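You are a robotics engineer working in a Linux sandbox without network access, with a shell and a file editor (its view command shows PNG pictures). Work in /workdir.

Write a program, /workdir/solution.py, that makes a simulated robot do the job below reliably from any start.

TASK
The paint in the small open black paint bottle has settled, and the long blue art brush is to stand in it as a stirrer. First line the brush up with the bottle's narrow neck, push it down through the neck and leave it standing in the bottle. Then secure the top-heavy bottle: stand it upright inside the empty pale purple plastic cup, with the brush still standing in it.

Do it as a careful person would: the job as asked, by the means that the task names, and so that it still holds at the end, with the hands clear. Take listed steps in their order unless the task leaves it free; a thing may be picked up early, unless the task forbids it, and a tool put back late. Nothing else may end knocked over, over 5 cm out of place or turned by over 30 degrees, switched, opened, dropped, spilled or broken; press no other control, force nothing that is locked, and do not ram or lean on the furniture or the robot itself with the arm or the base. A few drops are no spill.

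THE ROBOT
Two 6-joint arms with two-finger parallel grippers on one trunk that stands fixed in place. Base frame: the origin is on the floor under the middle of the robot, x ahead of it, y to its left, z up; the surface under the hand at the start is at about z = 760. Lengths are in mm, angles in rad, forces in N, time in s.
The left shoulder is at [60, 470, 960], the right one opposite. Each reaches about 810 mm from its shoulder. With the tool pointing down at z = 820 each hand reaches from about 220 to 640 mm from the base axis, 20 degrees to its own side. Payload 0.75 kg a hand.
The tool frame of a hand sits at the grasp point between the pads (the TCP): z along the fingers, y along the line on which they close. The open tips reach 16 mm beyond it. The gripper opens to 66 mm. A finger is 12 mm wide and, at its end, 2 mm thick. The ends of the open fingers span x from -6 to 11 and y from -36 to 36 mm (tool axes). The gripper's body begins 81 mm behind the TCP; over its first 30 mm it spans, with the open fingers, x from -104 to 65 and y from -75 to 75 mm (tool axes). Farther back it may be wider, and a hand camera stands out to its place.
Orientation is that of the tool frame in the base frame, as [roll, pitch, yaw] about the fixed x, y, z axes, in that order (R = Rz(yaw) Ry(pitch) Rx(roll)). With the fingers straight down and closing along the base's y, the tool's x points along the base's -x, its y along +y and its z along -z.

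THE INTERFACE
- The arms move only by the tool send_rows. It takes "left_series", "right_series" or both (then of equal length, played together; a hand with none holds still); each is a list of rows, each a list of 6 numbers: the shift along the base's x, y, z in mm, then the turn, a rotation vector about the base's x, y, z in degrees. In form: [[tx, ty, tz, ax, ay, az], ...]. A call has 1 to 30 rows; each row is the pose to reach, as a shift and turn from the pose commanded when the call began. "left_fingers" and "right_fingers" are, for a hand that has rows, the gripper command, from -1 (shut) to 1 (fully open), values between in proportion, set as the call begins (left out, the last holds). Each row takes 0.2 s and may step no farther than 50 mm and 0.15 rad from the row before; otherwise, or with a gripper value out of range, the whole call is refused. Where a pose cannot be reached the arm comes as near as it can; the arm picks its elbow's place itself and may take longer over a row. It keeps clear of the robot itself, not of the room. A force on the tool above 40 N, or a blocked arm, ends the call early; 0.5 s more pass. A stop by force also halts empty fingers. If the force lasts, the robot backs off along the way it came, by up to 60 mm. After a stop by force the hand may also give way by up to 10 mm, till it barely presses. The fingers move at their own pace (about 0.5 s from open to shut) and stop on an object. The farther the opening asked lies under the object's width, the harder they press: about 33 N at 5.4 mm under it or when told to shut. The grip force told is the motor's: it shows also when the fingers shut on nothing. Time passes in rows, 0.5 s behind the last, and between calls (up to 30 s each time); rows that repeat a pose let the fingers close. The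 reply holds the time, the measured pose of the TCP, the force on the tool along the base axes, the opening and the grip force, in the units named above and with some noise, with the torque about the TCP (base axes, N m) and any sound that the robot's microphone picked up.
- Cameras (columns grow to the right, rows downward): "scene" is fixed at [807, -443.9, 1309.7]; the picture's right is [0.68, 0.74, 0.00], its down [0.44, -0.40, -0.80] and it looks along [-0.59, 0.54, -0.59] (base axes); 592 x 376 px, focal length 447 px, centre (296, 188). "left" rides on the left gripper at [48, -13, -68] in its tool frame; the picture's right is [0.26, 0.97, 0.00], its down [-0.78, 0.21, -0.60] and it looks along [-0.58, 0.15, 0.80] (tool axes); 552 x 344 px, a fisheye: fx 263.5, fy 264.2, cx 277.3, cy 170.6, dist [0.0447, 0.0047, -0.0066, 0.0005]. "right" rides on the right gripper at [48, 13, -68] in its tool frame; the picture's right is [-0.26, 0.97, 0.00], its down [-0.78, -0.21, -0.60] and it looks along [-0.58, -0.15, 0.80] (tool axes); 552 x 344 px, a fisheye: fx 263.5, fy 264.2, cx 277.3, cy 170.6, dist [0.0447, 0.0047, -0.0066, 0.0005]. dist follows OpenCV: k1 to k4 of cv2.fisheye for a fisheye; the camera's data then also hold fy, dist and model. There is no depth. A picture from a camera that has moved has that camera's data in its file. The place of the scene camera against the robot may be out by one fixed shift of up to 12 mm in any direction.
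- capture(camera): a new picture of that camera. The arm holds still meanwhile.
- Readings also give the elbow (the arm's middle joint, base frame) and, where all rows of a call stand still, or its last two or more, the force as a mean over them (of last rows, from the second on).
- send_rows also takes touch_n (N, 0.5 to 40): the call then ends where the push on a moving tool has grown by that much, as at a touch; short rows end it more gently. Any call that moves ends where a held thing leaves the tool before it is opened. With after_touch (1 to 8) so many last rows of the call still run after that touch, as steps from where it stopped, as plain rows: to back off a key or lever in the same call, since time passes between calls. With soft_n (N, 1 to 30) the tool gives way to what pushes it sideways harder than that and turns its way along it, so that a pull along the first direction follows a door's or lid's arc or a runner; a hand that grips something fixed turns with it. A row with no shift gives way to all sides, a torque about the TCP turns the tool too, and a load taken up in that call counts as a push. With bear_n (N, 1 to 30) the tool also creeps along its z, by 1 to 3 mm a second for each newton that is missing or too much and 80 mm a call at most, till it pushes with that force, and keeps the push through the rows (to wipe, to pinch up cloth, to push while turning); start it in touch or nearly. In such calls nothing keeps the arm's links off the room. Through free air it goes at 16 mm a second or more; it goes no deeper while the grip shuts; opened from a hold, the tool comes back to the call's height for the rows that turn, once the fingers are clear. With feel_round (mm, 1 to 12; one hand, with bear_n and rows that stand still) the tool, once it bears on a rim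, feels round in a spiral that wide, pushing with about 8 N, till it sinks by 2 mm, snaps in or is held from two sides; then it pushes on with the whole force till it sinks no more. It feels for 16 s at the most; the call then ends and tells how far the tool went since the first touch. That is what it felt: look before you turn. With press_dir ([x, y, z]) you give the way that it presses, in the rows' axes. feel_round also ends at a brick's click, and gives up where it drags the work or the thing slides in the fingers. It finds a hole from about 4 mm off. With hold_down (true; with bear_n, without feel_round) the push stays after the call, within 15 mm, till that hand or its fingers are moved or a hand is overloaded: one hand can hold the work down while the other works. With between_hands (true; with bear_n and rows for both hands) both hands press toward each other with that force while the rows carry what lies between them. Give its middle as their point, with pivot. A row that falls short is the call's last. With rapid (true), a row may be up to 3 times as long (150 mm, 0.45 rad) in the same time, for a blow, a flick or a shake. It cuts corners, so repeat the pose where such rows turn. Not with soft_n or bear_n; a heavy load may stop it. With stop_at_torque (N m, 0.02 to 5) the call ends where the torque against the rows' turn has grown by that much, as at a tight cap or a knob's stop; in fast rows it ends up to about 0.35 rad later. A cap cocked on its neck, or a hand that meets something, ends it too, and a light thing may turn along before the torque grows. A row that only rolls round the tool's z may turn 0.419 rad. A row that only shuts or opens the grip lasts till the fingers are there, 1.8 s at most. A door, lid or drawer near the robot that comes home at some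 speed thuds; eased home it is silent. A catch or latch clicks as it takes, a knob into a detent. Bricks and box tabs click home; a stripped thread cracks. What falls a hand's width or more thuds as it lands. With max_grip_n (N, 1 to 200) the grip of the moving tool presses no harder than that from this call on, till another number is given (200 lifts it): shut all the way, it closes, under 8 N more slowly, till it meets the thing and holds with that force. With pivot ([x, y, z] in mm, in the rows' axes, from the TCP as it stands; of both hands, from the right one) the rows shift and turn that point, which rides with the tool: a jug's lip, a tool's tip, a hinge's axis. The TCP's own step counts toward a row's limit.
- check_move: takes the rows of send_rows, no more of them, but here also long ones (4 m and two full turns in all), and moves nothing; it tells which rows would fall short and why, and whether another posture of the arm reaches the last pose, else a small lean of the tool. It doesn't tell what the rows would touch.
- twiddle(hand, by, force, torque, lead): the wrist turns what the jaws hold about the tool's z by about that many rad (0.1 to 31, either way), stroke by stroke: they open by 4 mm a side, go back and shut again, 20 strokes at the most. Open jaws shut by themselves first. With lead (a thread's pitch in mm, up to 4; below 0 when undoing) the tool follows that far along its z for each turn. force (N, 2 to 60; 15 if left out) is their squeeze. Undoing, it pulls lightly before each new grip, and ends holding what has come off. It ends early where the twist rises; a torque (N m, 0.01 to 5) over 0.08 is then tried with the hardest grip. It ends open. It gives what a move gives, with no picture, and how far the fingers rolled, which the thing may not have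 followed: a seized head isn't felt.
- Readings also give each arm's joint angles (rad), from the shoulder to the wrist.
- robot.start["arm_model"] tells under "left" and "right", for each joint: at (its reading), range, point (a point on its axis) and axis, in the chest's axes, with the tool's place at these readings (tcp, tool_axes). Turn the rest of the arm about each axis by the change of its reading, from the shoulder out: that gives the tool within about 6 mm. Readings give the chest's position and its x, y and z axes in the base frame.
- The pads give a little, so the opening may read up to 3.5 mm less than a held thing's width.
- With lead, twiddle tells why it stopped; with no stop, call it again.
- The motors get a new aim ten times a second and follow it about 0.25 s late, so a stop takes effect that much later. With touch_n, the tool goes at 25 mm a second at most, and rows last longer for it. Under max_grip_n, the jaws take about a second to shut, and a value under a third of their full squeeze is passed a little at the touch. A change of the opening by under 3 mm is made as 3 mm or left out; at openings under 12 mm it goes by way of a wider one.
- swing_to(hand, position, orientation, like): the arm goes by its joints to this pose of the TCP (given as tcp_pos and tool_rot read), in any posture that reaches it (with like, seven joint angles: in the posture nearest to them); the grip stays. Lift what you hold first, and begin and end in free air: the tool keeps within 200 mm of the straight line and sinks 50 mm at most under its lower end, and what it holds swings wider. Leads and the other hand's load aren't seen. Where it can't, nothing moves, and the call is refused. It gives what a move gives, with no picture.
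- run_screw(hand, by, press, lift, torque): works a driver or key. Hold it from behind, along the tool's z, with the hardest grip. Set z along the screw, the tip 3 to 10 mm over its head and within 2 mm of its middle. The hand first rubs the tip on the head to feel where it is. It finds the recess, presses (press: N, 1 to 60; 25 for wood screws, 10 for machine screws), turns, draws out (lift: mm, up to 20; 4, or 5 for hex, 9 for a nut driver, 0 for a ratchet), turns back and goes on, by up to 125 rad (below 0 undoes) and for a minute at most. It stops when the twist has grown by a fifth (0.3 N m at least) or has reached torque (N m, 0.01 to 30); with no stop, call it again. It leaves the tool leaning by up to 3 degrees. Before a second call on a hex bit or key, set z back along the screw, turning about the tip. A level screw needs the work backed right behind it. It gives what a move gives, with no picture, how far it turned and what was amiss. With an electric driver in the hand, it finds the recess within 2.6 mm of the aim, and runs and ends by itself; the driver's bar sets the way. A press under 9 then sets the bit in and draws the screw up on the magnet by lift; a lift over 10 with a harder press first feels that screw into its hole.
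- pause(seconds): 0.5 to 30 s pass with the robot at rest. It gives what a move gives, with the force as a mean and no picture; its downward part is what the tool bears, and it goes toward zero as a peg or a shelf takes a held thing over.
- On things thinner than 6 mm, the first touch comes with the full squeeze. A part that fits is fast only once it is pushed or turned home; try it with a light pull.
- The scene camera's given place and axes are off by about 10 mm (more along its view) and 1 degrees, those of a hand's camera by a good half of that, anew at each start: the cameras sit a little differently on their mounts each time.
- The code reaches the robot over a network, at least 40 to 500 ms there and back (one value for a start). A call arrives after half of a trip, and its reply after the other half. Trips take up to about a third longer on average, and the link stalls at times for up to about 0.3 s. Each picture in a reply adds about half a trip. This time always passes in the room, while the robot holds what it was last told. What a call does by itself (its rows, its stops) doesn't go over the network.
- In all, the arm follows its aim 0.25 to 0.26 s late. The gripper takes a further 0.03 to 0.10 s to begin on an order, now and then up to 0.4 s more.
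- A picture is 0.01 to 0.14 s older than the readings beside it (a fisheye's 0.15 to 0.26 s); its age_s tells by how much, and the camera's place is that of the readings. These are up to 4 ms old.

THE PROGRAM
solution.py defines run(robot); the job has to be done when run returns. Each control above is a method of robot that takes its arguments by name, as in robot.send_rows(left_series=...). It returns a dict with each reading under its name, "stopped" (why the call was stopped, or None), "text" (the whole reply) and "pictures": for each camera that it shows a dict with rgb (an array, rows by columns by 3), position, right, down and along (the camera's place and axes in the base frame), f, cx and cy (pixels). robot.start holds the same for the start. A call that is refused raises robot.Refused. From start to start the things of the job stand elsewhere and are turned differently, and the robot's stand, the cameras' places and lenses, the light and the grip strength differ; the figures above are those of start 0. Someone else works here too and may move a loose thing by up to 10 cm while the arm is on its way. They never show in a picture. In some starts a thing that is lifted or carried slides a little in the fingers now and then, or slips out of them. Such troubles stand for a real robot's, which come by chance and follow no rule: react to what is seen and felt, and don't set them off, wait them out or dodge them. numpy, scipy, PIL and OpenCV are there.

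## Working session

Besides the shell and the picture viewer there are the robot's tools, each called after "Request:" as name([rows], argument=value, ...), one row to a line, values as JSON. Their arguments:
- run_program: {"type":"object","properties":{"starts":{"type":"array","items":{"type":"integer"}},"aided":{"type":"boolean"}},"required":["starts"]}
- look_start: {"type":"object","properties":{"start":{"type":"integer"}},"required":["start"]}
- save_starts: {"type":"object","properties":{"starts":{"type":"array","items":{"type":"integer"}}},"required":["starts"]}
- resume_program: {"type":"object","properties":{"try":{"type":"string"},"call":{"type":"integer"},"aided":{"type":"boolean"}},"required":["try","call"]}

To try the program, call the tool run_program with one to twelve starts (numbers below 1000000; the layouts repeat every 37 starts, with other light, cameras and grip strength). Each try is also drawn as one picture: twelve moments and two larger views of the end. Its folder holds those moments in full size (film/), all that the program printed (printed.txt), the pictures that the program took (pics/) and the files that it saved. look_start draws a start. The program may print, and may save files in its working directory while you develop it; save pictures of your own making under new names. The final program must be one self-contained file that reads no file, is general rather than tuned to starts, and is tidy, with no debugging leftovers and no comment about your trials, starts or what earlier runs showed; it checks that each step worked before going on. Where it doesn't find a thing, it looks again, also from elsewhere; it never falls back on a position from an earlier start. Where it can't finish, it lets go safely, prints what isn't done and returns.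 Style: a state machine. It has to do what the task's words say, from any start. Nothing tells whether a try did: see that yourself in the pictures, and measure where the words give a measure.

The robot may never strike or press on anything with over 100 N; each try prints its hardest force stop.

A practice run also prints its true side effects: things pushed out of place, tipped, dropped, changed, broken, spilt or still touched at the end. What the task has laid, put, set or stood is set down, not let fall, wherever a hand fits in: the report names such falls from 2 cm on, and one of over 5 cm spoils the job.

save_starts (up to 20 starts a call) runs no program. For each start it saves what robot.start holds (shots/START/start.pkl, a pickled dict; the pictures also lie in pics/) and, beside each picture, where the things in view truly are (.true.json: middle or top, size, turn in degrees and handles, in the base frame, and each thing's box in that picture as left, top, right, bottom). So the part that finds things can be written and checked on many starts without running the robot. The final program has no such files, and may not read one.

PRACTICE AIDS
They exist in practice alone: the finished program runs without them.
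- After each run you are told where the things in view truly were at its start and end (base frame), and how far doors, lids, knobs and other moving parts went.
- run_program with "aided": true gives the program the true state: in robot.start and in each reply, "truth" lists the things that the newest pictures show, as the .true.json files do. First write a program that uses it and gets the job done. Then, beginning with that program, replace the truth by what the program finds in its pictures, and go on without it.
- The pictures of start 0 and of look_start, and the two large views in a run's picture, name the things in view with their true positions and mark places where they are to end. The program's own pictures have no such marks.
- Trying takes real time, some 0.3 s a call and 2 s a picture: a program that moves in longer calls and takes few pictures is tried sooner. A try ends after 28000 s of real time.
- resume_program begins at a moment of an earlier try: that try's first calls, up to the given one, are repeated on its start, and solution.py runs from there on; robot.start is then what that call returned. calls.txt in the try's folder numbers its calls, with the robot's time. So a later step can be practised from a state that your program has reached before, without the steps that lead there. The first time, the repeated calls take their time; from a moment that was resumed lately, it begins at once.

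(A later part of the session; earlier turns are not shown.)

Request:
run_program(starts=[22,23,24,27,28,29,31,32,33,34,35,36], aided=true)

```text
start 22: the program ran to its end; ended at 296 s after 208 calls; force stops 0; side effects: none; picture: runs/035_start22/film.png
truly, at the start (base frame, mm): art brush middle [420.0, -110.0, 765.0], turned 178.0 degrees; paint black top [496.0, 63.0, 764.0], turned -170.0 degrees; black paint bottle middle [496.0, 63.0, 808.0], turned -170.0 degrees; lilac cup top [339.0, -11.0, 764.0], turned 0.0 degrees; marker pen cap middle [392.0, 388.0, 877.0], turned 90.0 degrees; marker pen cap middle [377.0, 402.0, 877.0], turned 90.0 degrees; plastic cup middle [339.0, -11.0, 797.0], turned 0.0 degrees; marker pen middle [392.0, 388.0, 827.0], turned 90.0 degrees; marker pen middle [377.0, 402.0, 827.0], turned 90.0 degrees; pen pot middle [400.0, 410.0, 809.0], turned 90.0 degrees; lid middle [570.0, 190.0, 768.0], turned 90.0 degrees; ball of twine middle [530.0, 400.0, 795.0], turned 90.0 degrees; punch lever middle [643.0, -220.0, 826.0], turned to -0.0 degrees (shut 0.0, open 24.0); black lacing cord middle [610.0, -54.0, 761.0]; slop tub middle [420.0, 550.0, 817.0], turned 90.0 degrees; mask cut-out middle [645.0, 45.0, 761.0], turned -180.0 degrees
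truly, at the end (base frame, mm): art brush middle [340.0, -17.0, 881.0], turned 79.0 degrees; paint black top [340.0, -14.0, 768.0], turned 142.0 degrees; black paint bottle middle [340.0, -14.0, 812.0], turned 142.0 degrees; lilac cup top [339.0, -11.0, 764.0], turned 0.0 degrees; marker pen cap middle [377.0, 402.0, 877.0], turned 90.0 degrees; marker pen cap middle [392.0, 388.0, 877.0], turned 90.0 degrees; marker pen middle [377.0, 402.0, 827.0], turned 90.0 degrees; marker pen middle [392.0, 388.0, 827.0], turned 90.0 degrees; pen pot middle [400.0, 410.0, 809.0], turned 90.0 degrees
truly, parts that move: punch lever turns from 0 (shut) to 24 (open) degrees: -0 at the start, -0 to -0 on the way, -0 at the end; punch pin slides from 0 (shut) to 6 (open) mm: -0 at the start, -0 to -0 on the way, -0 at the end
carry_bottle: the bottle is not where it was expected
The brush stands in the bottle, and the bottle stands in the cup.

start 23: the program ran to its end; ended at 240 s after 180 calls; force stops 0; side effects: none; picture: runs/035_start23/film.png
truly, at the start (base frame, mm): art brush middle [376.0, -169.0, 765.0], turned 109.0 degrees; paint black top [506.0, 50.0, 764.0], turned 41.0 degrees; black paint bottle middle [506.0, 50.0, 808.0], turned 41.0 degrees; lilac cup top [330.0, -4.0, 764.0], turned 63.0 degrees; plastic cup middle [330.0, -4.0, 797.0], turned 63.0 degrees; marker pen cap middle [342.0, 338.0, 877.0], turned 90.0 degrees; marker pen cap middle [327.0, 352.0, 877.0], turned 90.0 degrees; marker pen middle [342.0, 338.0, 827.0], turned 90.0 degrees; lid middle [520.0, 140.0, 768.0], turned 90.0 degrees; marker pen middle [327.0, 352.0, 827.0], turned 90.0 degrees; pen pot middle [350.0, 360.0, 809.0], turned 90.0 degrees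; ball of twine middle [480.0, 350.0, 795.0], turned 90.0 degrees; punch lever middle [593.0, -270.0, 826.0], turned to -0.0 degrees (shut 0.0, open 24.0); mask cut-out middle [595.0, -5.0, 761.0], turned -180.0 degrees; black lacing cord middle [560.0, -105.0, 761.0]; awl middle [618.0, -142.0, 767.0], turned -93.0 degrees
truly, at the end (base frame, mm): art brush middle [333.0, -2.0, 881.0], turned -113.0 degrees; paint black top [333.0, -4.0, 768.0], turned 84.0 degrees; black paint bottle middle [333.0, -4.0, 812.0], turned 84.0 degrees; lilac cup top [330.0, -4.0, 764.0], turned 63.0 degrees; marker pen middle [327.0, 352.0, 827.0], turned 90.0 degrees; marker pen middle [342.0, 338.0, 827.0], turned 90.0 degrees; pen pot middle [350.0, 360.0, 809.0], turned 90.0 degrees; ball of twine middle [480.0, 350.0, 795.0], turned 90.0 degrees; grey paint bottle middle [600.0, 470.0, 808.0], turned 90.0 degrees; punch lever middle [593.0, -270.0, 826.0], turned to -0.0 degrees (shut 0.0, open 24.0)
truly, parts that move: punch lever turns from 0 (shut) to 24 (open) degrees: -0 at the start, -0 to -0 on the way, -0 at the end
The brush stands in the bottle, and the bottle stands in the cup.

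start 24: the program ran to its end; ended at 401 s after 258 calls; force stops 0; side effects: none; picture: runs/035_start24/film.png
truly, at the start (base frame, mm): art brush middle [461.0, -197.0, 765.0], turned -89.0 degrees; paint black top [438.0, 165.0, 764.0], turned 124.0 degrees; black paint bottle middle [438.0, 165.0, 808.0], turned 124.0 degrees; lilac cup top [346.0, -123.0, 764.0], turned -59.0 degrees; marker pen cap middle [342.0, 338.0, 877.0], turned 90.0 degrees; plastic cup middle [346.0, -123.0, 797.0], turned -59.0 degrees; marker pen cap middle [327.0, 352.0, 877.0], turned 90.0 degrees; marker pen middle [342.0, 338.0, 827.0], turned 90.0 degrees; marker pen middle [327.0, 352.0, 827.0], turned 90.0 degrees; pen pot middle [350.0, 360.0, 809.0], turned 90.0 degrees; ball of twine middle [480.0, 350.0, 795.0], turned 90.0 degrees; lid middle [520.0, 140.0, 768.0], turned 90.0 degrees; black lacing cord middle [560.0, -105.0, 761.0]; punch lever middle [593.0, -270.0, 826.0], turned to -0.0 degrees (shut 0.0, open 24.0); awl middle [618.0, -142.0, 767.0], turned -93.0 degrees; mask cut-out middle [595.0, -5.0, 761.0], turned -180.0 degrees
truly, at the end (base frame, mm): art brush middle [344.0, -122.0, 879.0], turned -32.0 degrees; paint black top [348.0, -124.0, 768.0], turned 54.0 degrees; black paint bottle middle [348.0, -124.0, 812.0], turned 54.0 degrees; lilac cup top [346.0, -123.0, 764.0], turned -59.0 degrees; marker pen cap middle [327.0, 352.0, 877.0], turned 90.0 degrees; marker pen cap middle [342.0, 338.0, 877.0], turned 90.0 degrees; marker pen middle [342.0, 338.0, 827.0], turned 90.0 degrees; slop tub middle [370.0, 500.0, 817.0], turned 90.0 degrees; pen pot middle [350.0, 360.0, 809.0], turned 90.0 degrees; ball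 of twine middle [480.0, 350.0, 795.0], turned 90.0 degrees; lid middle [600.0, 470.0, 852.0], turned 90.0 degrees; lid middle [600.0, 540.0, 852.0], turned 90.0 degrees; grey paint bottle middle [600.0, 470.0, 808.0], turned 90.0 degrees; punch lever middle [593.0, -270.0, 826.0], turned to -0.0 degrees (shut 0.0, open 24.0); white paint bottle middle [600.0, 540.0, 808.0], turned 90.0 degrees; plastic cup middle [346.0, -123.0, 797.0], turned -59.0 degrees
truly, parts that move: punch lever turns from 0 (shut) to 24 (open) degrees: -0 at the start, -0 to -0 on the way, -0 at the end; punch pin slides from 0 (shut) to 6 (open) mm: -0 at the start, -0 to -0 on the way, -0 at the end
carry_bottle: the bottle has slipped out of the fingers
The brush stands in the bottle, and the bottle stands in the cup.

start 27: the program ran to its end; ended at 341 s after 184 calls; force stops 0; side effects: none; picture: runs/035_start27/film.png
truly, at the start (base frame, mm): art brush middle [371.0, -16.0, 765.0], turned 147.0 degrees; paint black top [431.0, 156.0, 764.0], turned -113.0 degrees; black paint bottle middle [431.0, 156.0, 808.0], turned -113.0 degrees; lilac cup top [375.0, -147.0, 764.0], turned 41.0 degrees; marker pen cap middle [342.0, 338.0, 877.0], turned 90.0 degrees; marker pen cap middle [327.0, 352.0, 877.0], turned 90.0 degrees; marker pen middle [342.0, 338.0, 827.0], turned 90.0 degrees; marker pen middle [327.0, 352.0, 827.0], turned 90.0 degrees; pen pot middle [350.0, 360.0, 809.0], turned 90.0 degrees; plastic cup middle [375.0, -147.0, 797.0], turned 41.0 degrees; ball of twine middle [480.0, 350.0, 795.0], turned 90.0 degrees; lid middle [520.0, 140.0, 768.0], turned 90.0 degrees; slop tub middle [370.0, 500.0, 817.0], turned 90.0 degrees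; black lacing cord middle [560.0, -105.0, 761.0]; blank tag middle [660.0, 245.0, 761.0], turned 90.0 degrees; grey paint bottle middle [600.0, 470.0, 808.0], turned 90.0 degrees
truly, at the end (base frame, mm): art brush middle [377.0, -148.0, 881.0], turned -125.0 degrees; paint black top [376.0, -148.0, 768.0], turned -171.0 degrees; black paint bottle middle [376.0, -148.0, 812.0], turned -171.0 degrees; lilac cup top [375.0, -147.0, 764.0], turned 41.0 degrees; marker pen cap middle [327.0, 352.0, 877.0], turned 90.0 degrees; marker pen cap middle [342.0, 338.0, 877.0], turned 90.0 degrees; marker pen middle [327.0, 352.0, 827.0], turned 90.0 degrees; marker pen middle [342.0, 338.0, 827.0], turned 90.0 degrees; slop tub middle [370.0, 500.0, 817.0], turned 90.0 degrees; pen pot middle [350.0, 360.0, 809.0], turned 90.0 degrees; ball of twine middle [480.0, 350.0, 795.0], turned 90.0 degrees; lid middle [600.0, 470.0, 852.0], turned 90.0 degrees; lid middle [600.0, 540.0, 852.0], turned 90.0 degrees; grey paint bottle middle [600.0, 470.0, 808.0], turned 90.0 degrees; plastic cup middle [375.0, -147.0, 797.0], turned 41.0 degrees; punch lever middle [593.0, -270.0, 826.0], turned to -0.0 degrees (shut 0.0, open 24.0)
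truly, parts that move: punch lever turns from 0 (shut) to 24 (open) degrees: -0 at the start, -0 to -0 on the way, -0 at the end; punch pin slides from 0 (shut) to 6 (open) mm: -0 at the start, -0 to -0 on the way, -0 at the end
The brush stands in the bottle, and the bottle stands in the cup.

start 28: the program ran to its end; ended at 302 s after 224 calls; force stops 0; side effects: none; picture: runs/035_start28/film.png
truly, at the start (base frame, mm): art brush middle [402.0, -94.0, 765.0], turned 10.0 degrees; paint black top [473.0, 36.0, 764.0], turned -174.0 degrees; black paint bottle middle [473.0, 36.0, 808.0], turned -174.0 degrees; lilac cup top [385.0, 71.0, 764.0], turned -77.0 degrees; marker pen cap middle [342.0, 338.0, 877.0], turned 90.0 degrees; plastic cup middle [385.0, 71.0, 797.0], turned -77.0 degrees; marker pen cap middle [327.0, 352.0, 877.0], turned 90.0 degrees; marker pen middle [342.0, 338.0, 827.0], turned 90.0 degrees; marker pen middle [327.0, 352.0, 827.0], turned 90.0 degrees; pen pot middle [350.0, 360.0, 809.0], turned 90.0 degrees; lid middle [520.0, 140.0, 768.0], turned 90.0 degrees; ball of twine middle [480.0, 350.0, 795.0], turned 90.0 degrees; mask cut-out middle [595.0, -5.0, 761.0], turned -180.0 degrees; slop tub middle [370.0, 500.0, 817.0], turned 90.0 degrees; black lacing cord middle [560.0, -105.0, 761.0]; punch lever middle [593.0, -270.0, 826.0], turned to -0.0 degrees (shut 0.0, open 24.0)
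truly, at the end (base frame, mm): art brush middle [385.0, 74.0, 880.0], turned -32.0 degrees; paint black top [388.0, 72.0, 768.0], turned -174.0 degrees; black paint bottle middle [388.0, 72.0, 812.0], turned -174.0 degrees; lilac cup top [385.0, 71.0, 764.0], turned -77.0 degrees; marker pen cap middle [327.0, 352.0, 877.0], turned 90.0 degrees; marker pen cap middle [342.0, 338.0, 877.0], turned 90.0 degrees; marker pen middle [327.0, 352.0, 827.0], turned 90.0 degrees; slop tub middle [370.0, 500.0, 817.0], turned 90.0 degrees; pen pot middle [350.0, 360.0, 809.0], turned 90.0 degrees; ball of twine middle [480.0, 350.0, 795.0], turned 90.0 degrees; lid middle [600.0, 470.0, 852.0], turned 90.0 degrees; lid middle [600.0, 540.0, 852.0], turned 90.0 degrees; grey paint bottle middle [600.0, 470.0, 808.0], turned 90.0 degrees; punch lever middle [593.0, -270.0, 826.0], turned to -0.0 degrees (shut 0.0, open 24.0); white paint bottle middle [600.0, 540.0, 808.0], turned 90.0 degrees
truly, parts that move: punch lever turns from 0 (shut) to 24 (open) degrees: -0 at the start, -0 to -0 on the way, -0 at the end
pick_brush: the brush is not where it was expected
The brush stands in the bottle, and the bottle stands in the cup.

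start 29: the program ran to its end; ended at 252 s after 176 calls; force stops 0; side effects: none; picture: runs/035_start29/film.png
truly, at the start (base frame, mm): art brush middle [343.0, -61.0, 765.0], turned 119.0 degrees; paint black top [477.0, 41.0, 764.0], turned 57.0 degrees; black paint bottle middle [477.0, 41.0, 808.0], turned 57.0 degrees; lilac cup top [395.0, 141.0, 764.0], turned -100.0 degrees; plastic cup middle [395.0, 141.0, 797.0], turned -100.0 degrees; marker pen cap middle [342.0, 438.0, 877.0], turned 90.0 degrees; marker pen cap middle [327.0, 452.0, 877.0], turned 90.0 degrees; lid middle [520.0, 240.0, 768.0], turned 90.0 degrees; marker pen middle [342.0, 438.0, 827.0], turned 90.0 degrees; marker pen middle [327.0, 452.0, 827.0], turned 90.0 degrees; pen pot middle [350.0, 460.0, 809.0], turned 90.0 degrees; ball of twine middle [480.0, 450.0, 795.0], turned 90.0 degrees; mask cut-out middle [595.0, 95.0, 761.0], turned -180.0 degrees; black lacing cord middle [560.0, -5.0, 761.0]; punch lever middle [593.0, -170.0, 826.0], turned to -0.0 degrees (shut 0.0, open 24.0); blank tag middle [660.0, 345.0, 761.0], turned 90.0 degrees
truly, at the end (base frame, mm): art brush middle [392.0, 141.0, 881.0], turned 32.0 degrees; paint black top [394.0, 142.0, 768.0], turned 68.0 degrees; black paint bottle middle [394.0, 142.0, 812.0], turned 68.0 degrees; lilac cup top [395.0, 141.0, 764.0], turned -100.0 degrees; ball of twine middle [480.0, 450.0, 795.0], turned 90.0 degrees; plastic cup middle [395.0, 141.0, 797.0], turned -100.0 degrees
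truly, parts that move: punch lever turns from 0 (shut) to 24 (open) degrees: -0 at the start, -0 to -0 on the way, -0 at the end; punch pin slides from 0 (shut) to 6 (open) mm: -0 at the start, -0 to -0 on the way, -0 at the end
The brush stands in the bottle, and the bottle stands in the cup.

start 31: the program ran to its end; ended at 416 s after 263 calls; force stops 0; side effects: none; picture: runs/035_start31/film.png
truly, at the start (base frame, mm): art brush middle [494.0, -135.0, 765.0], turned -88.0 degrees; paint black top [416.0, -20.0, 764.0], turned 157.0 degrees; black paint bottle middle [416.0, -20.0, 808.0], turned 157.0 degrees; lilac cup top [353.0, -153.0, 764.0], turned -47.0 degrees; plastic cup middle [353.0, -153.0, 797.0], turned -47.0 degrees; marker pen cap middle [392.0, 238.0, 877.0], turned 90.0 degrees; marker pen cap middle [377.0, 252.0, 877.0], turned 90.0 degrees; marker pen middle [392.0, 238.0, 827.0], turned 90.0 degrees; marker pen middle [377.0, 252.0, 827.0], turned 90.0 degrees; pen pot middle [400.0, 260.0, 809.0], turned 90.0 degrees; black lacing cord middle [610.0, -204.0, 761.0]; lid middle [570.0, 40.0, 768.0], turned 90.0 degrees; ball of twine middle [530.0, 250.0, 795.0], turned 90.0 degrees; punch lever middle [643.0, -370.0, 826.0], turned to -0.0 degrees (shut 0.0, open 24.0); mask cut-out middle [645.0, -105.0, 761.0], turned -180.0 degrees; awl middle [668.0, -242.0, 767.0], turned -93.0 degrees
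truly, at the end (base frame, mm): art brush middle [355.0, -154.0, 880.0], turned 135.0 degrees; paint black top [353.0, -152.0, 768.0], turned 157.0 degrees; black paint bottle middle [353.0, -152.0, 812.0], turned 157.0 degrees; lilac cup top [353.0, -153.0, 764.0], turned -47.0 degrees; marker pen cap middle [377.0, 252.0, 877.0], turned 90.0 degrees; marker pen cap middle [392.0, 238.0, 877.0], turned 90.0 degrees; slop tub middle [420.0, 400.0, 817.0], turned 90.0 degrees; marker pen middle [377.0, 252.0, 827.0], turned 90.0 degrees; marker pen middle [392.0, 238.0, 827.0], turned 90.0 degrees; pen pot middle [400.0, 260.0, 809.0], turned 90.0 degrees; plastic cup middle [353.0, -153.0, 797.0], turned -47.0 degrees; ball of twine middle [530.0, 250.0, 795.0], turned 90.0 degrees
truly, parts that move: punch lever turns from 0 (shut) to 24 (open) degrees: -0 at the start, -0 to -0 on the way, -0 at the end; punch pin slides from 0 (shut) to 6 (open) mm: -0 at the start, -0 to -0 on the way, -0 at the end
pick_brush: the brush is not where it was expected
The brush stands in the bottle, and the bottle stands in the cup.

start 32: the program ran to its end; ended at 252 s after 179 calls; force stops 0; side effects: none; picture: runs/035_start32/film.png
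truly, at the start (base frame, mm): art brush middle [440.0, -51.0, 765.0], turned 156.0 degrees; paint black top [496.0, 56.0, 764.0], turned 119.0 degrees; black paint bottle middle [496.0, 56.0, 808.0], turned 119.0 degrees; lilac cup top [398.0, 73.0, 764.0], turned -12.0 degrees; marker pen cap middle [392.0, 388.0, 877.0], turned 90.0 degrees; marker pen cap middle [377.0, 402.0, 877.0], turned 90.0 degrees; plastic cup middle [398.0, 73.0, 797.0], turned -12.0 degrees; marker pen middle [392.0, 388.0, 827.0], turned 90.0 degrees; marker pen middle [377.0, 402.0, 827.0], turned 90.0 degrees; pen pot middle [400.0, 410.0, 809.0], turned 90.0 degrees; punch lever middle [643.0, -220.0, 826.0], turned to -0.0 degrees (shut 0.0, open 24.0); black lacing cord middle [610.0, -55.0, 761.0]; ball of twine middle [530.0, 400.0, 795.0], turned 90.0 degrees; lid middle [570.0, 190.0, 768.0], turned 90.0 degrees; awl middle [668.0, -92.0, 767.0], turned -93.0 degrees; lever punch middle [652.0, -220.0, 782.0], turned 90.0 degrees
truly, at the end (base frame, mm): art brush middle [397.0, 69.0, 880.0], turned 76.0 degrees; paint black top [397.0, 72.0, 768.0], turned 98.0 degrees; black paint bottle middle [397.0, 72.0, 812.0], turned 98.0 degrees; lilac cup top [398.0, 72.0, 764.0], turned -12.0 degrees; marker pen cap middle [377.0, 402.0, 877.0], turned 90.0 degrees; marker pen cap middle [392.0, 388.0, 877.0], turned 90.0 degrees; marker pen middle [377.0, 402.0, 827.0], turned 90.0 degrees; marker pen middle [392.0, 388.0, 827.0], turned 90.0 degrees; pen pot middle [400.0, 410.0, 809.0], turned 90.0 degrees; slop tub middle [420.0, 550.0, 817.0], turned 90.0 degrees; ball of twine middle [530.0, 400.0, 795.0], turned 90.0 degrees
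truly, parts that move: punch lever turns from 0 (shut) to 24 (open) degrees: -0 at the start, -0 to -0 on the way, -0 at the end; punch pin slides from 0 (shut) to 6 (open) mm: -0 at the start, -0 to -0 on the way, -0 at the end
The brush stands in the bottle, and the bottle stands in the cup.

start 33: the program ran to its end; ended at 256 s after 177 calls; force stops 0; side effects: none; picture: runs/035_start33/film.png
truly, at the start (base frame, mm): art brush middle [485.0, -235.0, 765.0], turned 90.0 degrees; paint black top [475.0, 121.0, 764.0], turned 163.0 degrees; black paint bottle middle [475.0, 121.0, 808.0], turned 163.0 degrees; marker pen cap middle [442.0, 338.0, 877.0], turned 90.0 degrees; marker pen cap middle [427.0, 352.0, 877.0], turned 90.0 degrees; plastic cup middle [457.0, 43.0, 797.0], turned -76.0 degrees; marker pen middle [442.0, 338.0, 827.0], turned 90.0 degrees; marker pen middle [427.0, 352.0, 827.0], turned 90.0 degrees; pen pot middle [450.0, 360.0, 809.0], turned 90.0 degrees; lid middle [620.0, 140.0, 768.0], turned 90.0 degrees; ball of twine middle [580.0, 350.0, 795.0], turned 90.0 degrees; black lacing cord middle [660.0, -105.0, 761.0]; punch lever middle [693.0, -270.0, 826.0], turned to -0.0 degrees (shut 0.0, open 24.0); mask cut-out middle [695.0, -5.0, 761.0], turned -180.0 degrees; slop tub middle [470.0, 500.0, 817.0], turned 90.0 degrees; awl middle [718.0, -142.0, 767.0], turned -93.0 degrees
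truly, at the end (base frame, mm): art brush middle [455.0, 35.0, 879.0], turned 78.0 degrees; paint black top [456.0, 40.0, 768.0], turned 164.0 degrees; black paint bottle middle [456.0, 40.0, 812.0], turned 164.0 degrees; lilac cup top [457.0, 43.0, 764.0], turned -77.0 degrees; marker pen cap middle [427.0, 352.0, 877.0], turned 90.0 degrees; marker pen cap middle [442.0, 338.0, 877.0], turned 90.0 degrees; marker pen middle [427.0, 352.0, 827.0], turned 90.0 degrees; marker pen middle [442.0, 338.0, 827.0], turned 90.0 degrees; pen pot middle [450.0, 360.0, 809.0], turned 90.0 degrees; slop tub middle [470.0, 500.0, 817.0], turned 90.0 degrees; ball of twine middle [580.0, 350.0, 795.0], turned 90.0 degrees
truly, parts that move: punch lever turns from 0 (shut) to 24 (open) degrees: -0 at the start, -0 to -0 on the way, -0 at the end; punch pin slides from 0 (shut) to 6 (open) mm: -0 at the start, -0 to -0 on the way, -0 at the end
The brush stands in the bottle, and the bottle stands in the cup.

start 34: the program ran to its end; ended at 312 s after 243 calls; force stops 0; side effects: none; picture: runs/035_start34/film.png
truly, at the start (base frame, mm): art brush middle [342.0, -113.0, 765.0], turned -55.0 degrees; paint black top [494.0, 36.0, 764.0], turned -55.0 degrees; black paint bottle middle [494.0, 36.0, 808.0], turned -55.0 degrees; lilac cup top [378.0, 129.0, 764.0], turned 102.0 degrees; plastic cup middle [378.0, 129.0, 797.0], turned 102.0 degrees; marker pen cap middle [342.0, 438.0, 877.0], turned 90.0 degrees; lid middle [520.0, 240.0, 768.0], turned 90.0 degrees; marker pen cap middle [327.0, 452.0, 877.0], turned 90.0 degrees; marker pen middle [342.0, 438.0, 827.0], turned 90.0 degrees; punch lever middle [593.0, -170.0, 826.0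], turned to -0.0 degrees (shut 0.0, open 24.0); marker pen middle [327.0, 452.0, 827.0], turned 90.0 degrees; pen pot middle [350.0, 460.0, 809.0], turned 90.0 degrees; mask cut-out middle [595.0, 95.0, 761.0], turned -180.0 degrees; ball of twine middle [480.0, 450.0, 795.0], turned 90.0 degrees; black lacing cord middle [560.0, -5.0, 761.0]; lever punch middle [602.0, -170.0, 782.0], turned 90.0 degrees
truly, at the end (base frame, mm): art brush middle [378.0, 122.0, 879.0], turned 91.0 degrees; paint black top [378.0, 127.0, 768.0], turned -92.0 degrees; black paint bottle middle [378.0, 127.0, 812.0], turned -92.0 degrees; lilac cup top [378.0, 129.0, 764.0], turned 102.0 degrees; plastic cup middle [378.0, 129.0, 797.0], turned 102.0 degrees
truly, parts that move: punch lever turns from 0 (shut) to 24 (open) degrees: -0 at the start, -0 to -0 on the way, -0 at the end; punch pin slides from 0 (shut) to 6 (open) mm: -0 at the start, -0 to -0 on the way, -0 at the end
pick_brush: the brush is not where it was expected
The brush stands in the bottle, and the bottle stands in the cup.

start 35: the program ran to its end; ended at 379 s after 247 calls; force stops 0; side effects: none; picture: runs/035_start35/film.png
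truly, at the start (base frame, mm): art brush middle [478.0, -163.0, 765.0], turned -66.0 degrees; paint black top [426.0, 94.0, 764.0], turned -176.0 degrees; black paint bottle middle [426.0, 94.0, 808.0], turned -176.0 degrees; lilac cup top [298.0, 20.0, 764.0], turned 164.0 degrees; marker pen cap middle [342.0, 288.0, 877.0], turned 90.0 degrees; marker pen cap middle [327.0, 302.0, 877.0], turned 90.0 degrees; marker pen middle [342.0, 288.0, 827.0], turned 90.0 degrees; plastic cup middle [298.0, 20.0, 797.0], turned 164.0 degrees; marker pen middle [327.0, 302.0, 827.0], turned 90.0 degrees; pen pot middle [350.0, 310.0, 809.0], turned 90.0 degrees; ball of twine middle [480.0, 300.0, 795.0], turned 90.0 degrees; lid middle [520.0, 90.0, 768.0], turned 90.0 degrees; black lacing cord middle [560.0, -155.0, 761.0]; slop tub middle [370.0, 450.0, 817.0], turned 90.0 degrees; mask cut-out middle [595.0, -55.0, 761.0], turned -180.0 degrees; awl middle [618.0, -192.0, 767.0], turned -93.0 degrees
truly, at the end (base frame, mm): art brush middle [298.0, 20.0, 881.0], turned 128.0 degrees; paint black top [296.0, 21.0, 768.0], turned -149.0 degrees; black paint bottle middle [296.0, 21.0, 812.0], turned -149.0 degrees; lilac cup top [298.0, 20.0, 764.0], turned 164.0 degrees; slop tub middle [370.0, 450.0, 817.0], turned 90.0 degrees; marker pen middle [327.0, 302.0, 827.0], turned 90.0 degrees; marker pen middle [342.0, 288.0, 827.0], turned 90.0 degrees; pen pot middle [350.0, 310.0, 809.0], turned 90.0 degrees; ball of twine middle [480.0, 300.0, 795.0], turned 90.0 degrees; punch lever middle [593.0, -320.0, 826.0], turned to -0.0 degrees (shut 0.0, open 24.0)
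truly, parts that move: punch lever turns from 0 (shut) to 24 (open) degrees: -0 at the start, -0 to -0 on the way, -0 at the end; punch pin slides from 0 (shut) to 6 (open) mm: -0 at the start, -0 to -0 on the way, -0 at the end
pick_brush: the brush has slipped out of the fingers
The brush stands in the bottle, and the bottle stands in the cup.

start 36: the program ran to its end; ended at 259 s after 173 calls; force stops 0; side effects: none; picture: runs/035_start36/film.png
truly, at the start (base frame, mm): art brush middle [489.0, -110.0, 765.0], turned -107.0 degrees; paint black top [490.0, 80.0, 764.0], turned -7.0 degrees; black paint bottle middle [490.0, 80.0, 808.0], turned -7.0 degrees; lilac cup top [383.0, 142.0, 764.0], turned -133.0 degrees; marker pen cap middle [392.0, 388.0, 877.0], turned 90.0 degrees; marker pen cap middle [377.0, 402.0, 877.0], turned 90.0 degrees; plastic cup middle [383.0, 142.0, 797.0], turned -133.0 degrees; marker pen middle [392.0, 388.0, 827.0], turned 90.0 degrees; marker pen middle [377.0, 402.0, 827.0], turned 90.0 degrees; pen pot middle [400.0, 410.0, 809.0], turned 90.0 degrees; lid middle [570.0, 190.0, 768.0], turned 90.0 degrees; ball of twine middle [530.0, 400.0, 795.0], turned 90.0 degrees; black lacing cord middle [610.0, -54.0, 761.0]; punch lever middle [643.0, -220.0, 826.0], turned to -0.0 degrees (shut 0.0, open 24.0); slop tub middle [420.0, 550.0, 817.0], turned 90.0 degrees; awl middle [668.0, -92.0, 767.0], turned -93.0 degrees
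truly, at the end (base frame, mm): art brush middle [383.0, 143.0, 881.0], turned 45.0 degrees; paint black top [385.0, 145.0, 768.0], turned 4.0 degrees; black paint bottle middle [385.0, 145.0, 812.0], turned 4.0 degrees; lilac cup top [383.0, 142.0, 764.0], turned -133.0 degrees; marker pen cap middle [377.0, 402.0, 877.0], turned 90.0 degrees; marker pen cap middle [392.0, 388.0, 877.0], turned 90.0 degrees; marker pen middle [377.0, 402.0, 827.0], turned 90.0 degrees; marker pen middle [392.0, 388.0, 827.0], turned 90.0 degrees; pen pot middle [400.0, 410.0, 809.0], turned 90.0 degrees; slop tub middle [420.0, 550.0, 817.0], turned 90.0 degrees; ball of twine middle [530.0, 400.0, 795.0], turned 90.0 degrees; plastic cup middle [383.0, 142.0, 797.0], turned -133.0 degrees
truly, parts that move: punch lever turns from 0 (shut) to 24 (open) degrees: -0 at the start, -0 to -0 on the way, -0 at the end; punch pin slides from 0 (shut) to 6 (open) mm: -0 at the start, -0 to -0 on the way, -0 at the end
The brush stands in the bottle, and the bottle stands in the cup.
```

```bash
cd /workdir && dev/w 035
```

```text
#### 035_start22
  pick_brush  [31] brush_pick 10 right [143.0, 0.0, 1.0, 0.15] 
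   down -0.4   down -3.7  lift_bottle  [108] bottle_carry 11 left [-0.87, 0.21, -1.57] 
  carry_bottle  M10 [138, 142] FAILED the bottle is not where it was expected
  carry_bottle !! Setback the bottle is not where it was expected
   down -1.3
#### 035_start23
  pick_brush  [31] brush_pick 47 right [143.0, 0.0, 1.0, -0.15] 
   down 3.4   down -1.4  lift_bottle  [107] bottle_carry 22 right [1.22, 0.21, 1.92] 
   down 1.6
#### 035_start24
  pick_brush  [31] brush_pick 64 right [143.0, 0.0, 1.0, 0.0] 
   down 4.7   down -2.1  lift_bottle  [101] bottle_carry 82 left [-0.17, 0.21, -1.22] 
  carry_bottle !! Setback the bottle has slipped out of the fingers
   down 26.0  lift_bottle  [182] bottle_carry 92 left [0.17, 0.35, -0.87] 
  lift_bottle  M14 [192] bottle 0.34 hand err [ 0. 0. -6.1] [ 0.7 -0.1 0. ]
  lift_bottle  M15 [197] bottle 0.44 hand err [0. 0. 4.3] [ 0.7 -0.2 -0. ]
   down -1.1
#### 035_start27
  pick_brush  [31] brush_pick 77 right [143.0, 0.0, 1.0, 0.15] 
   down -4.0  line_up  [56] swing r [109 62 87 41 3 43] at [ 393.1 175.3 1188.6] err [ 2.6 3.8 -15.2] 
   down -1.0  lift_bottle  [104] bottle_carry 60 left [-0.35, 0.21, -1.4] 
   down -0.1
#### 035_start28
  pick_brush  [31] brush_pick 12 right [143.0, 0.0, 1.0, -0.15] 
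  pick_brush  M1 [38] FAILED the brush is not where it was expected
  pick_brush !! Setback the brush is not where it was expected
  pick_brush  [83] brush_pick 17 right [143.0, 0.0, 1.0, 0.0] 
   down 1.2  line_up  [109] swing r [ 81 45 163 -46 -56 40] at [ 467.6 25.3 1073. ] err [-0.6 -0.7 16. ] 
  line_up  [109] swing r [ 81 45 163 -46 -56 40] at [ 467.6 25.3 1073. ] err [-0.6 -0.7 16. ] 
  line_up  [109] swing r [ 81 45 163 -46 -56 40] at [ 467.6 25.3 1073. ] err [-0.6 -0.7 16. ] 
   down -2.8  lift_bottle  [161] bottle_carry 29 right [1.4, 0.21, 1.4] 
   down 2.2
#### 035_start29
  pick_brush  [31] brush_pick 3 right [143.0, 0.0, 1.0, 0.0] 
   down 2.8  line_up  [56] swing r [ 91 43 121 6 -13 82] at [ 483.1 64.4 1185.7] err [ 4. 2.1 -14.8] 
  line_up  [56] swing r [ 91 43 121 6 -13 82] at [ 483.1 64.4 1185.7] err [ 4. 2.1 -14.8] 
   down -3.1  lift_bottle  [108] bottle_carry 22 right [1.22, 0.21, 1.4] 
   down 1.0
#### 035_start31
  pick_brush  [31] brush_pick 60 right [143.0, 0.0, 1.0, -0.15] 
  pick_brush  M2 [41] FAILED the brush is not where it was expected
  pick_brush !! Setback the brush is not where it was expected
  pick_brush  [86] brush_pick 106 right [143.0, 0.0, 1.0, 0.3] 
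   down -2.5  line_up  [112] swing r [ 37 45 121 -56 6 22] at [ 694.2 -234.1 1163.7] err [-4.2 -1.9 14.9] 
   down -4.3  lift_bottle  [166] bottle_carry 30 right [1.92, 0.35, 1.92] 
  carry_bottle  M14 [206, 210] cup 0.76 bottle 0.48 offset [-0.5 0.6 86.8] tilt [-2.6 2.6]
   down -1.5
#### 035_start32
  pick_brush  [31] brush_pick 26 right [143.0, 0.0, 1.0, 0.15] 
   down -1.0   down -5.1  lift_bottle  [105] bottle_carry 36 left [-1.75, 0.35, -2.09] 
   down -2.1
#### 035_start33
  pick_brush  [31] brush_pick 31 right [170.0, 0.0, 1.0, 0.0] 
   down 0.2   down -0.5  lift_bottle  [109] bottle_carry 59 left [0.0, 0.35, -0.0] 
   down -0.3
#### 035_start34
  pick_brush  [31] brush_pick 9 right [143.0, 0.0, 1.0, 0.0] 
  pick_brush  M2 [41] FAILED the brush is not where it was expected
  pick_brush !! Setback the brush is not where it was expected
  pick_brush  [86] brush_pick 26 right [156.0, 0.0, -1.0, -0.15] 
  pick_brush  FORCE 102 32
   down -0.1   down -4.7  lift_bottle  [168] bottle_carry 35 left [-1.57, 0.35, -2.09] 
   down -2.8
#### 035_start35
  pick_brush  [31] brush_pick 3 right [143.0, 0.0, 1.0, 0.0] 
   down 2.9  pick_brush  TEXT 51 ['stopped in row 5 (right hand): the held thing left the tool; the commanded pose is now the measured one']
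  pick_brush !! Setback the brush has slipped out of the fingers
  pick_brush  [96] brush_pick 26 right [156.0, 0.0, -1.0, -0.15] 
   down 10.2  line_up  [118] swing r [ 76 55 136 -53 22 -19] at [553.5 -27.7 968.5] err [ -1.8 3. -14.7] 
   down -1.7  lift_bottle  [173] bottle_carry 23 right [1.57, 0.35, 1.92] 
   down -2.7
#### 035_start36
  pick_brush  [31] brush_pick 44 right [156.0, -0.26, 1.0, -0.15] 
   down 6.6   down -3.3  lift_bottle  [104] bottle_carry 40 right [1.22, 0.21, 1.4] 
   down -0.4
```

```bash
cd /workdir && dev/s 035_start22; dev/s 035_start24; dev/s 035_start35
```

```text
#### 035_start22
 [('bottle', [501.0, 63.0], 0.72), ('cup', [344.0, -11.0], 0.75), ('brush', [314.0, -107.0], 0.55)]
== pick_brush call 31 t 36.1
 [31] brush_pick 10 right [143.0, 0.0, 1.0, 0.15] 
 [47] touch_down -0.4 
== line_up call 54 t 71.5
 M3 [64, 68] bottle 0.80 brush 0.66 offset [ -1. 6.6 131.8] tilt [ 1.2 -0.9]
 T [ 1. 5. 196.] M [ 1.3 4.8 196.3] tilts 0 91
 M4 [73, 77] bottle 0.79 brush 0.81 offset [ 1.6 -0.1 113.7] tilt [-0.3 0.2]
 T [ 1. -1. 177.] M [ 1.1 0.2 178.2] tilts 0 91
== push_down call 77 t 102.6
 M5 [85, 89] bottle 0.80 brush 0.84 offset [ 0.2 -1.2 62.8] tilt [-0.5 0.6]
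 T [ 0. -1. 129.] M [ -0.8 -0.1 127.3] tilts 0 91
 [100] touch_down -3.7 
== check_brush call 103 t 141.7
 M6 [104, 108] bottle 0.80 brush 0.92 offset [0. 1.3 3.6] tilt [ 0.3 -1.6]
 T [ 0. -2. 69.] M [ 0.7 -1.8 68. ] tilts 0 93
== lift_bottle call 108 t 146.9
 [108] bottle_carry 11 left [-0.87, 0.21, -1.57] 
== carry_bottle call 123 t 172.4
 M10 [138, 142] FAILED the bottle is not where it was expected
!! Setback the bottle is not where it was expected
 [('bottle', [501.0, 63.0], 0.72), ('cup', [316.0, -17.0], 0.65), ('brush', [501.0, 64.0], 0.0)]
== carry_bottle call 158 t 222.9
 M11 [167, 171] cup 0.96 bottle 0.53 offset [-31.9 -5.5 94.2] tilt [-3.3 0.1]
 T [-37. -6. 109.] M [-34.8 -5.4 105.6] tilts 0 4
 M12 [175, 178] cup 0.96 bottle 0.68 offset [-0.5 1.2 87.6] tilt [-0.9 0.5]
 T [ -2. 0. 100.] M [-1.2 1.6 99.1] tilts 0 1
 [193] touch_down -1.3 
== check_end call 196 t 280.0
 M13 [197, 201] cup 0.85 brush 0.84 offset [0.2 1.2 5.9] tilt [ 0.3 -3.1]
 T [ 1. -6. 84.] M [ 0.7 -4.9 81.7] tilts 0 92
#### 035_start24
 [('bottle', [436.0, 165.0], 0.65), ('cup', [343.0, -122.0], 0.85), ('brush', [460.0, -308.0], 0.82)]
== pick_brush call 31 t 41.5
 [31] brush_pick 64 right [143.0, 0.0, 1.0, 0.0] 
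 [46] touch_down 4.7 
== line_up call 53 t 80.1
 M3 [62, 66] bottle 0.86 brush 0.85 offset [-16.9 6.1 128.5] tilt [-0.6 0.9]
 T [-19. 9. 191.] M [-17.9 7.9 193. ] tilts 0 91
 M4 [71, 74] bottle 0.88 brush 0.83 offset [ 0.3 2.1 115.1] tilt [-0.3 0.1]
 T [ -1. 1. 179.] M [ -0.3 2.2 179.6] tilts 0 92
== push_down call 74 t 111.4
 M5 [82, 85] bottle 0.85 brush 0.83 offset [-2.2 0.8 62.8] tilt [-0.1 0.6]
 T [ -3. 1. 129.] M [ -2.3 2. 127.3] tilts 0 91
 [94] touch_down -2.1 
== check_brush call 97 t 149.4
 M6 [98, 101] bottle 0.85 brush 0.82 offset [-1.4 1.5 -0.3] tilt [ 0.9 -1.5]
 T [ 0. -2. 69.] M [ 0.3 -1.5 64.2] tilts 0 93
== lift_bottle call 101 t 153.4
 [101] bottle_carry 82 left [-0.17, 0.21, -1.22] 
== carry_bottle call 120 t 185.6
!! Setback the bottle has slipped out of the fingers
== push_brush_back call 121 t 187.5
 [124] touch_down 26.0 
 [('bottle', [443.0, 164.0], 0.66), ('cup', [342.0, -119.0], 0.69), ('brush', [443.0, 164.0], 0.0)]
== check_brush call 173 t 263.6
 M11 [178, 182] bottle 0.70 brush 0.91 offset [11.8 4.6 4. ] tilt [-8.1 -2.7]
 T [-4. -2. 67.] M [-4.1 -0.8 67.2] tilts 0 99
== lift_bottle call 182 t 277.5
 [182] bottle_carry 92 left [0.17, 0.35, -0.87] 
== carry_bottle call 201 t 305.9
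 M17 [220, 224] cup 0.87 bottle 0.68 offset [ 7.4 -2.2 91.3] tilt [ 0.5 -5.7]
 T [ 7. -8. 103.] M [ 7.8 -7. 102.5] tilts 0 5
 M18 [227, 231] cup 0.86 bottle 0.72 offset [ 0.3 -1.1 87.9] tilt [0.2 0.2]
 T [ 0. -2. 99.] M [ 0.4 -1. 99.4] tilts 0 1
 [245] touch_down -1.1 
== check_end call 248 t 384.4
 M19 [249, 252] cup 0.81 brush 0.82 offset [ 13.3 -10.9 1.5] tilt [-6.9 6.2]
 T [-2. 1. 82.] M [-0.2 1.3 76. ] tilts 0 99
#### 035_start35
 [('bottle', [423.0, 86.0], 0.72), ('cup', [294.0, 13.0], 0.58), ('brush', [514.0, -274.0], 0.79)]
== pick_brush call 31 t 40.5
 [31] brush_pick 3 right [143.0, 0.0, 1.0, 0.0] 
 [47] touch_down 2.9 
 TEXT 51 ['stopped in row 5 (right hand): the held thing left the tool; the commanded pose is now the M one']
!! Setback the brush has slipped out of the fingers
 [('bottle', [425.0, 88.0], 0.78), ('cup', [296.0, 14.0], 0.61), ('brush', [520.0, -265.0], 0.75)]
== pick_brush call 96 t 137.1
 [96] brush_pick 26 right [156.0, 0.0, -1.0, -0.15] 
 [110] touch_down 10.2 
== line_up call 117 t 172.4
 M6 [128, 133] bottle 0.83 brush 0.63 offset [-13.9 2.6 147.2] tilt [-1.1 1.6]
 T [-17. 5. 211.] M [-16.1 5.6 211.6] tilts 0 90
 M7 [138, 142] bottle 0.82 brush 0.86 offset [ 0.7 1.9 113.8] tilt [-0.3 -0.2]
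 T [ 1. 0. 178.] M [ 0. 1.6 178.3] tilts 0 92
== push_down call 142 t 211.7
 M8 [150, 154] bottle 0.77 brush 0.90 offset [-1.4 -0.3 66.4] tilt [-0.2 0.7]
 T [ -1. 0. 131.] M [ -1.9 1.1 130.9] tilts 0 91
 [166] touch_down -1.7 
== check_brush call 169 t 256.0
 M9 [170, 173] bottle 0.79 brush 0.85 offset [-0.4 -0.8 0.3] tilt [ 1.2 -0.2]
 T [ 2. -2. 69.] M [ 2. -1.1 64.8] tilts 0 93
== lift_bottle call 173 t 260.2
 [173] bottle_carry 23 right [1.57, 0.35, 1.92] 
== carry_bottle call 188 t 286.8
 M13 [203, 207] cup 0.90 bottle 0.81 offset [ 4.8 -3.6 98.7] tilt [-1.3 2.6]
 T [ 2. -2. 111.] M [ 3.6 -1.4 110.1] tilts 0 3
 M14 [210, 214] cup 0.85 bottle 0.76 offset [-0.8 -1.2 85. ] tilt [0. 0.6]
 T [-3. -1. 97.] M [-0.8 -0.7 96.5] tilts 0 1
 [230] touch_down -2.7 
== check_end call 233 t 359.8
 M15 [234, 238] cup 0.83 brush 0.82 offset [-1.8 2.2 5.1] tilt [ 0.6 -0.7]
 T [ 0. 0. 84.] M [-0.6 0.9 81.1] tilts 0 93
```

```bash
cd /workdir && cat dev/m.py | head -40; cat dev/t36.py; grep -n -A40 '== carry_bottle call 123' runs/035_start22/debug.txt | cut -c1-200 | head -30
```

```text
exec(open('/workdir/dev/lib.py').read())
ims=[]
for m in sys.argv[2:]:
    r,vs=record(sys.argv[1],int(m),True)
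    ts=[mkthing(t) for t in (r['out'] or [r['base'],r['other']]) if t]
    for v in vs: ims.append(overlay(v,[t if t.standing else t.moved(v.drift) for t in ts],2)[:, 100:-100])
if len(ims)>2: ims=[cv2.resize(i,None,fx=.75,fy=.75,interpolation=cv2.INTER_AREA) for i in ims]
tile(ims,2 if len(ims)>1 else 1)
exec(open('/workdir/dev/lib.py').read())
r,vs=record(sys.argv[1],int(sys.argv[2])); base,other=mkthing(r['base']),mkthing(r['other']); ims=[]
_s=sighting
def sighting(view,thing,extent=WHOLE,may_turn=False,screens=()):
    s=_s(view,thing,extent,may_turn,screens); t=s.moved(view.pose); l=likeness(view,t.shape,t.origin[None],t.axis,extent)[0]
    print('   ',thing.shape.name,'rough',thing.middle,'->',t.middle,np.degrees(t.axis[:2]),'edge %.2f like %.2f'%(s.support,l)); return s
for v in vs:
    sb=spot(v,base.copy(True),45.,.12); b=sb.moved(v.pose); print('base',b.middle)
    so=spot(v,other.copy(False).moved(v.drift.shifted(b.middle-base.middle)),45.,.3,r['hidden'],[b]); print('other',so and so.moved(v.pose).middle)
    ims.append(overlay(v,[b]+([so.moved(v.pose)] if so else []),2)[:,250:-250])
tile(ims,2)
108:== carry_bottle call 123 t 172.4
109-  [127] move l to [499.5  73.9 948.5] err [-0.7 -0.6 -1.3] 
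110-  [133] move l to [340.9  -1.7 947.9] err [-0.6  1.2 -1.2] 
111-  [135] set_fingers r 66.0 -> 65.7 
112-  [135] viewpoints True 
113-  [136] swing r [ 99  -2 220   7  44 -11] at [ 275.  -132.2  916.4] err [1.1 0.5 1.8] 
114-  [139] swing r [ 58  52 164  74 126  73] at [ 344.4 -129.8  872.5] err [ 0.9 -0.7 -0.8] 
115-  [140] swing r [ 40  69 151 140 160  93] at [ 401.  -109.7  951.7] err [-0.5  0.2 -2.8] 
116-  M10 [138, 142] FAILED the bottle is not where it was expected
117-!! Setback the bottle is not where it was expected
118-== recover call 142 t 199.9
119-  [143] set_fingers r 65.7 -> 65.7 
120-== survey call 143 t 204.2
121-  [144] swing r [ 51 -24 180   0 158  51] at [ 310.  -329.6 1074. ] err [0.  0.4 4. ] 
122-  [146] set_fingers r 0.0 -> 0.0 
123-  [148] set_fingers r 66.0 -> 65.7 
124-  [150] swing r [ 73  46  92   0 176  73] at [ 420.1 -150.  1059.4] err [ 0.1 -0.  -0.6] 
125-  [152] set_fingers r 0.0 -> 0.0 
126-  [154] set_fingers r 66.0 -> 65.7 
127-  [156] swing r [ 17 -37 178   0 173  17] at [ 298.2 -430.1 1114.7] err [-1.8 -0.1  4.7] 
128-   [('bottle', [501.0, 63.0], 0.72), ('cup', [316.0, -17.0], 0.65), ('brush', [501.0, 64.0], 0.0)]
129-== carry_bottle call 158 t 222.9
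130-  [159] move l to [340.5  -0.7 948.5] err [0.  0.  0.1] 
131-  [161] move l to [313.   -8.1 947.9] err [-0.7  0.5 -1.8] 
132-  [163] set_fingers r 66.0 -> 65.7 
133-  [163] viewpoints True 
134-  [164] swing r [127 -10 113 -32 147 151] at [ 238.9 -105.4 1267.3] err [-0.8 -1.2  0.6] 
135-  [165] swing r [153  56 133 -53 136 185] at [176.3   8.7 914.5] err [-0.6  1.2 -0.1] 
136-  [168] swing r [142 -31 219  12  80  56] at [  95.  -131.5  999.1] err [0.3 0.  5.5] 
137-  [169] swing r [107  -8 227  -2  42   4] at [ 244.5 -138.   917.5] err [-0.7  0.9  2.9] 
```

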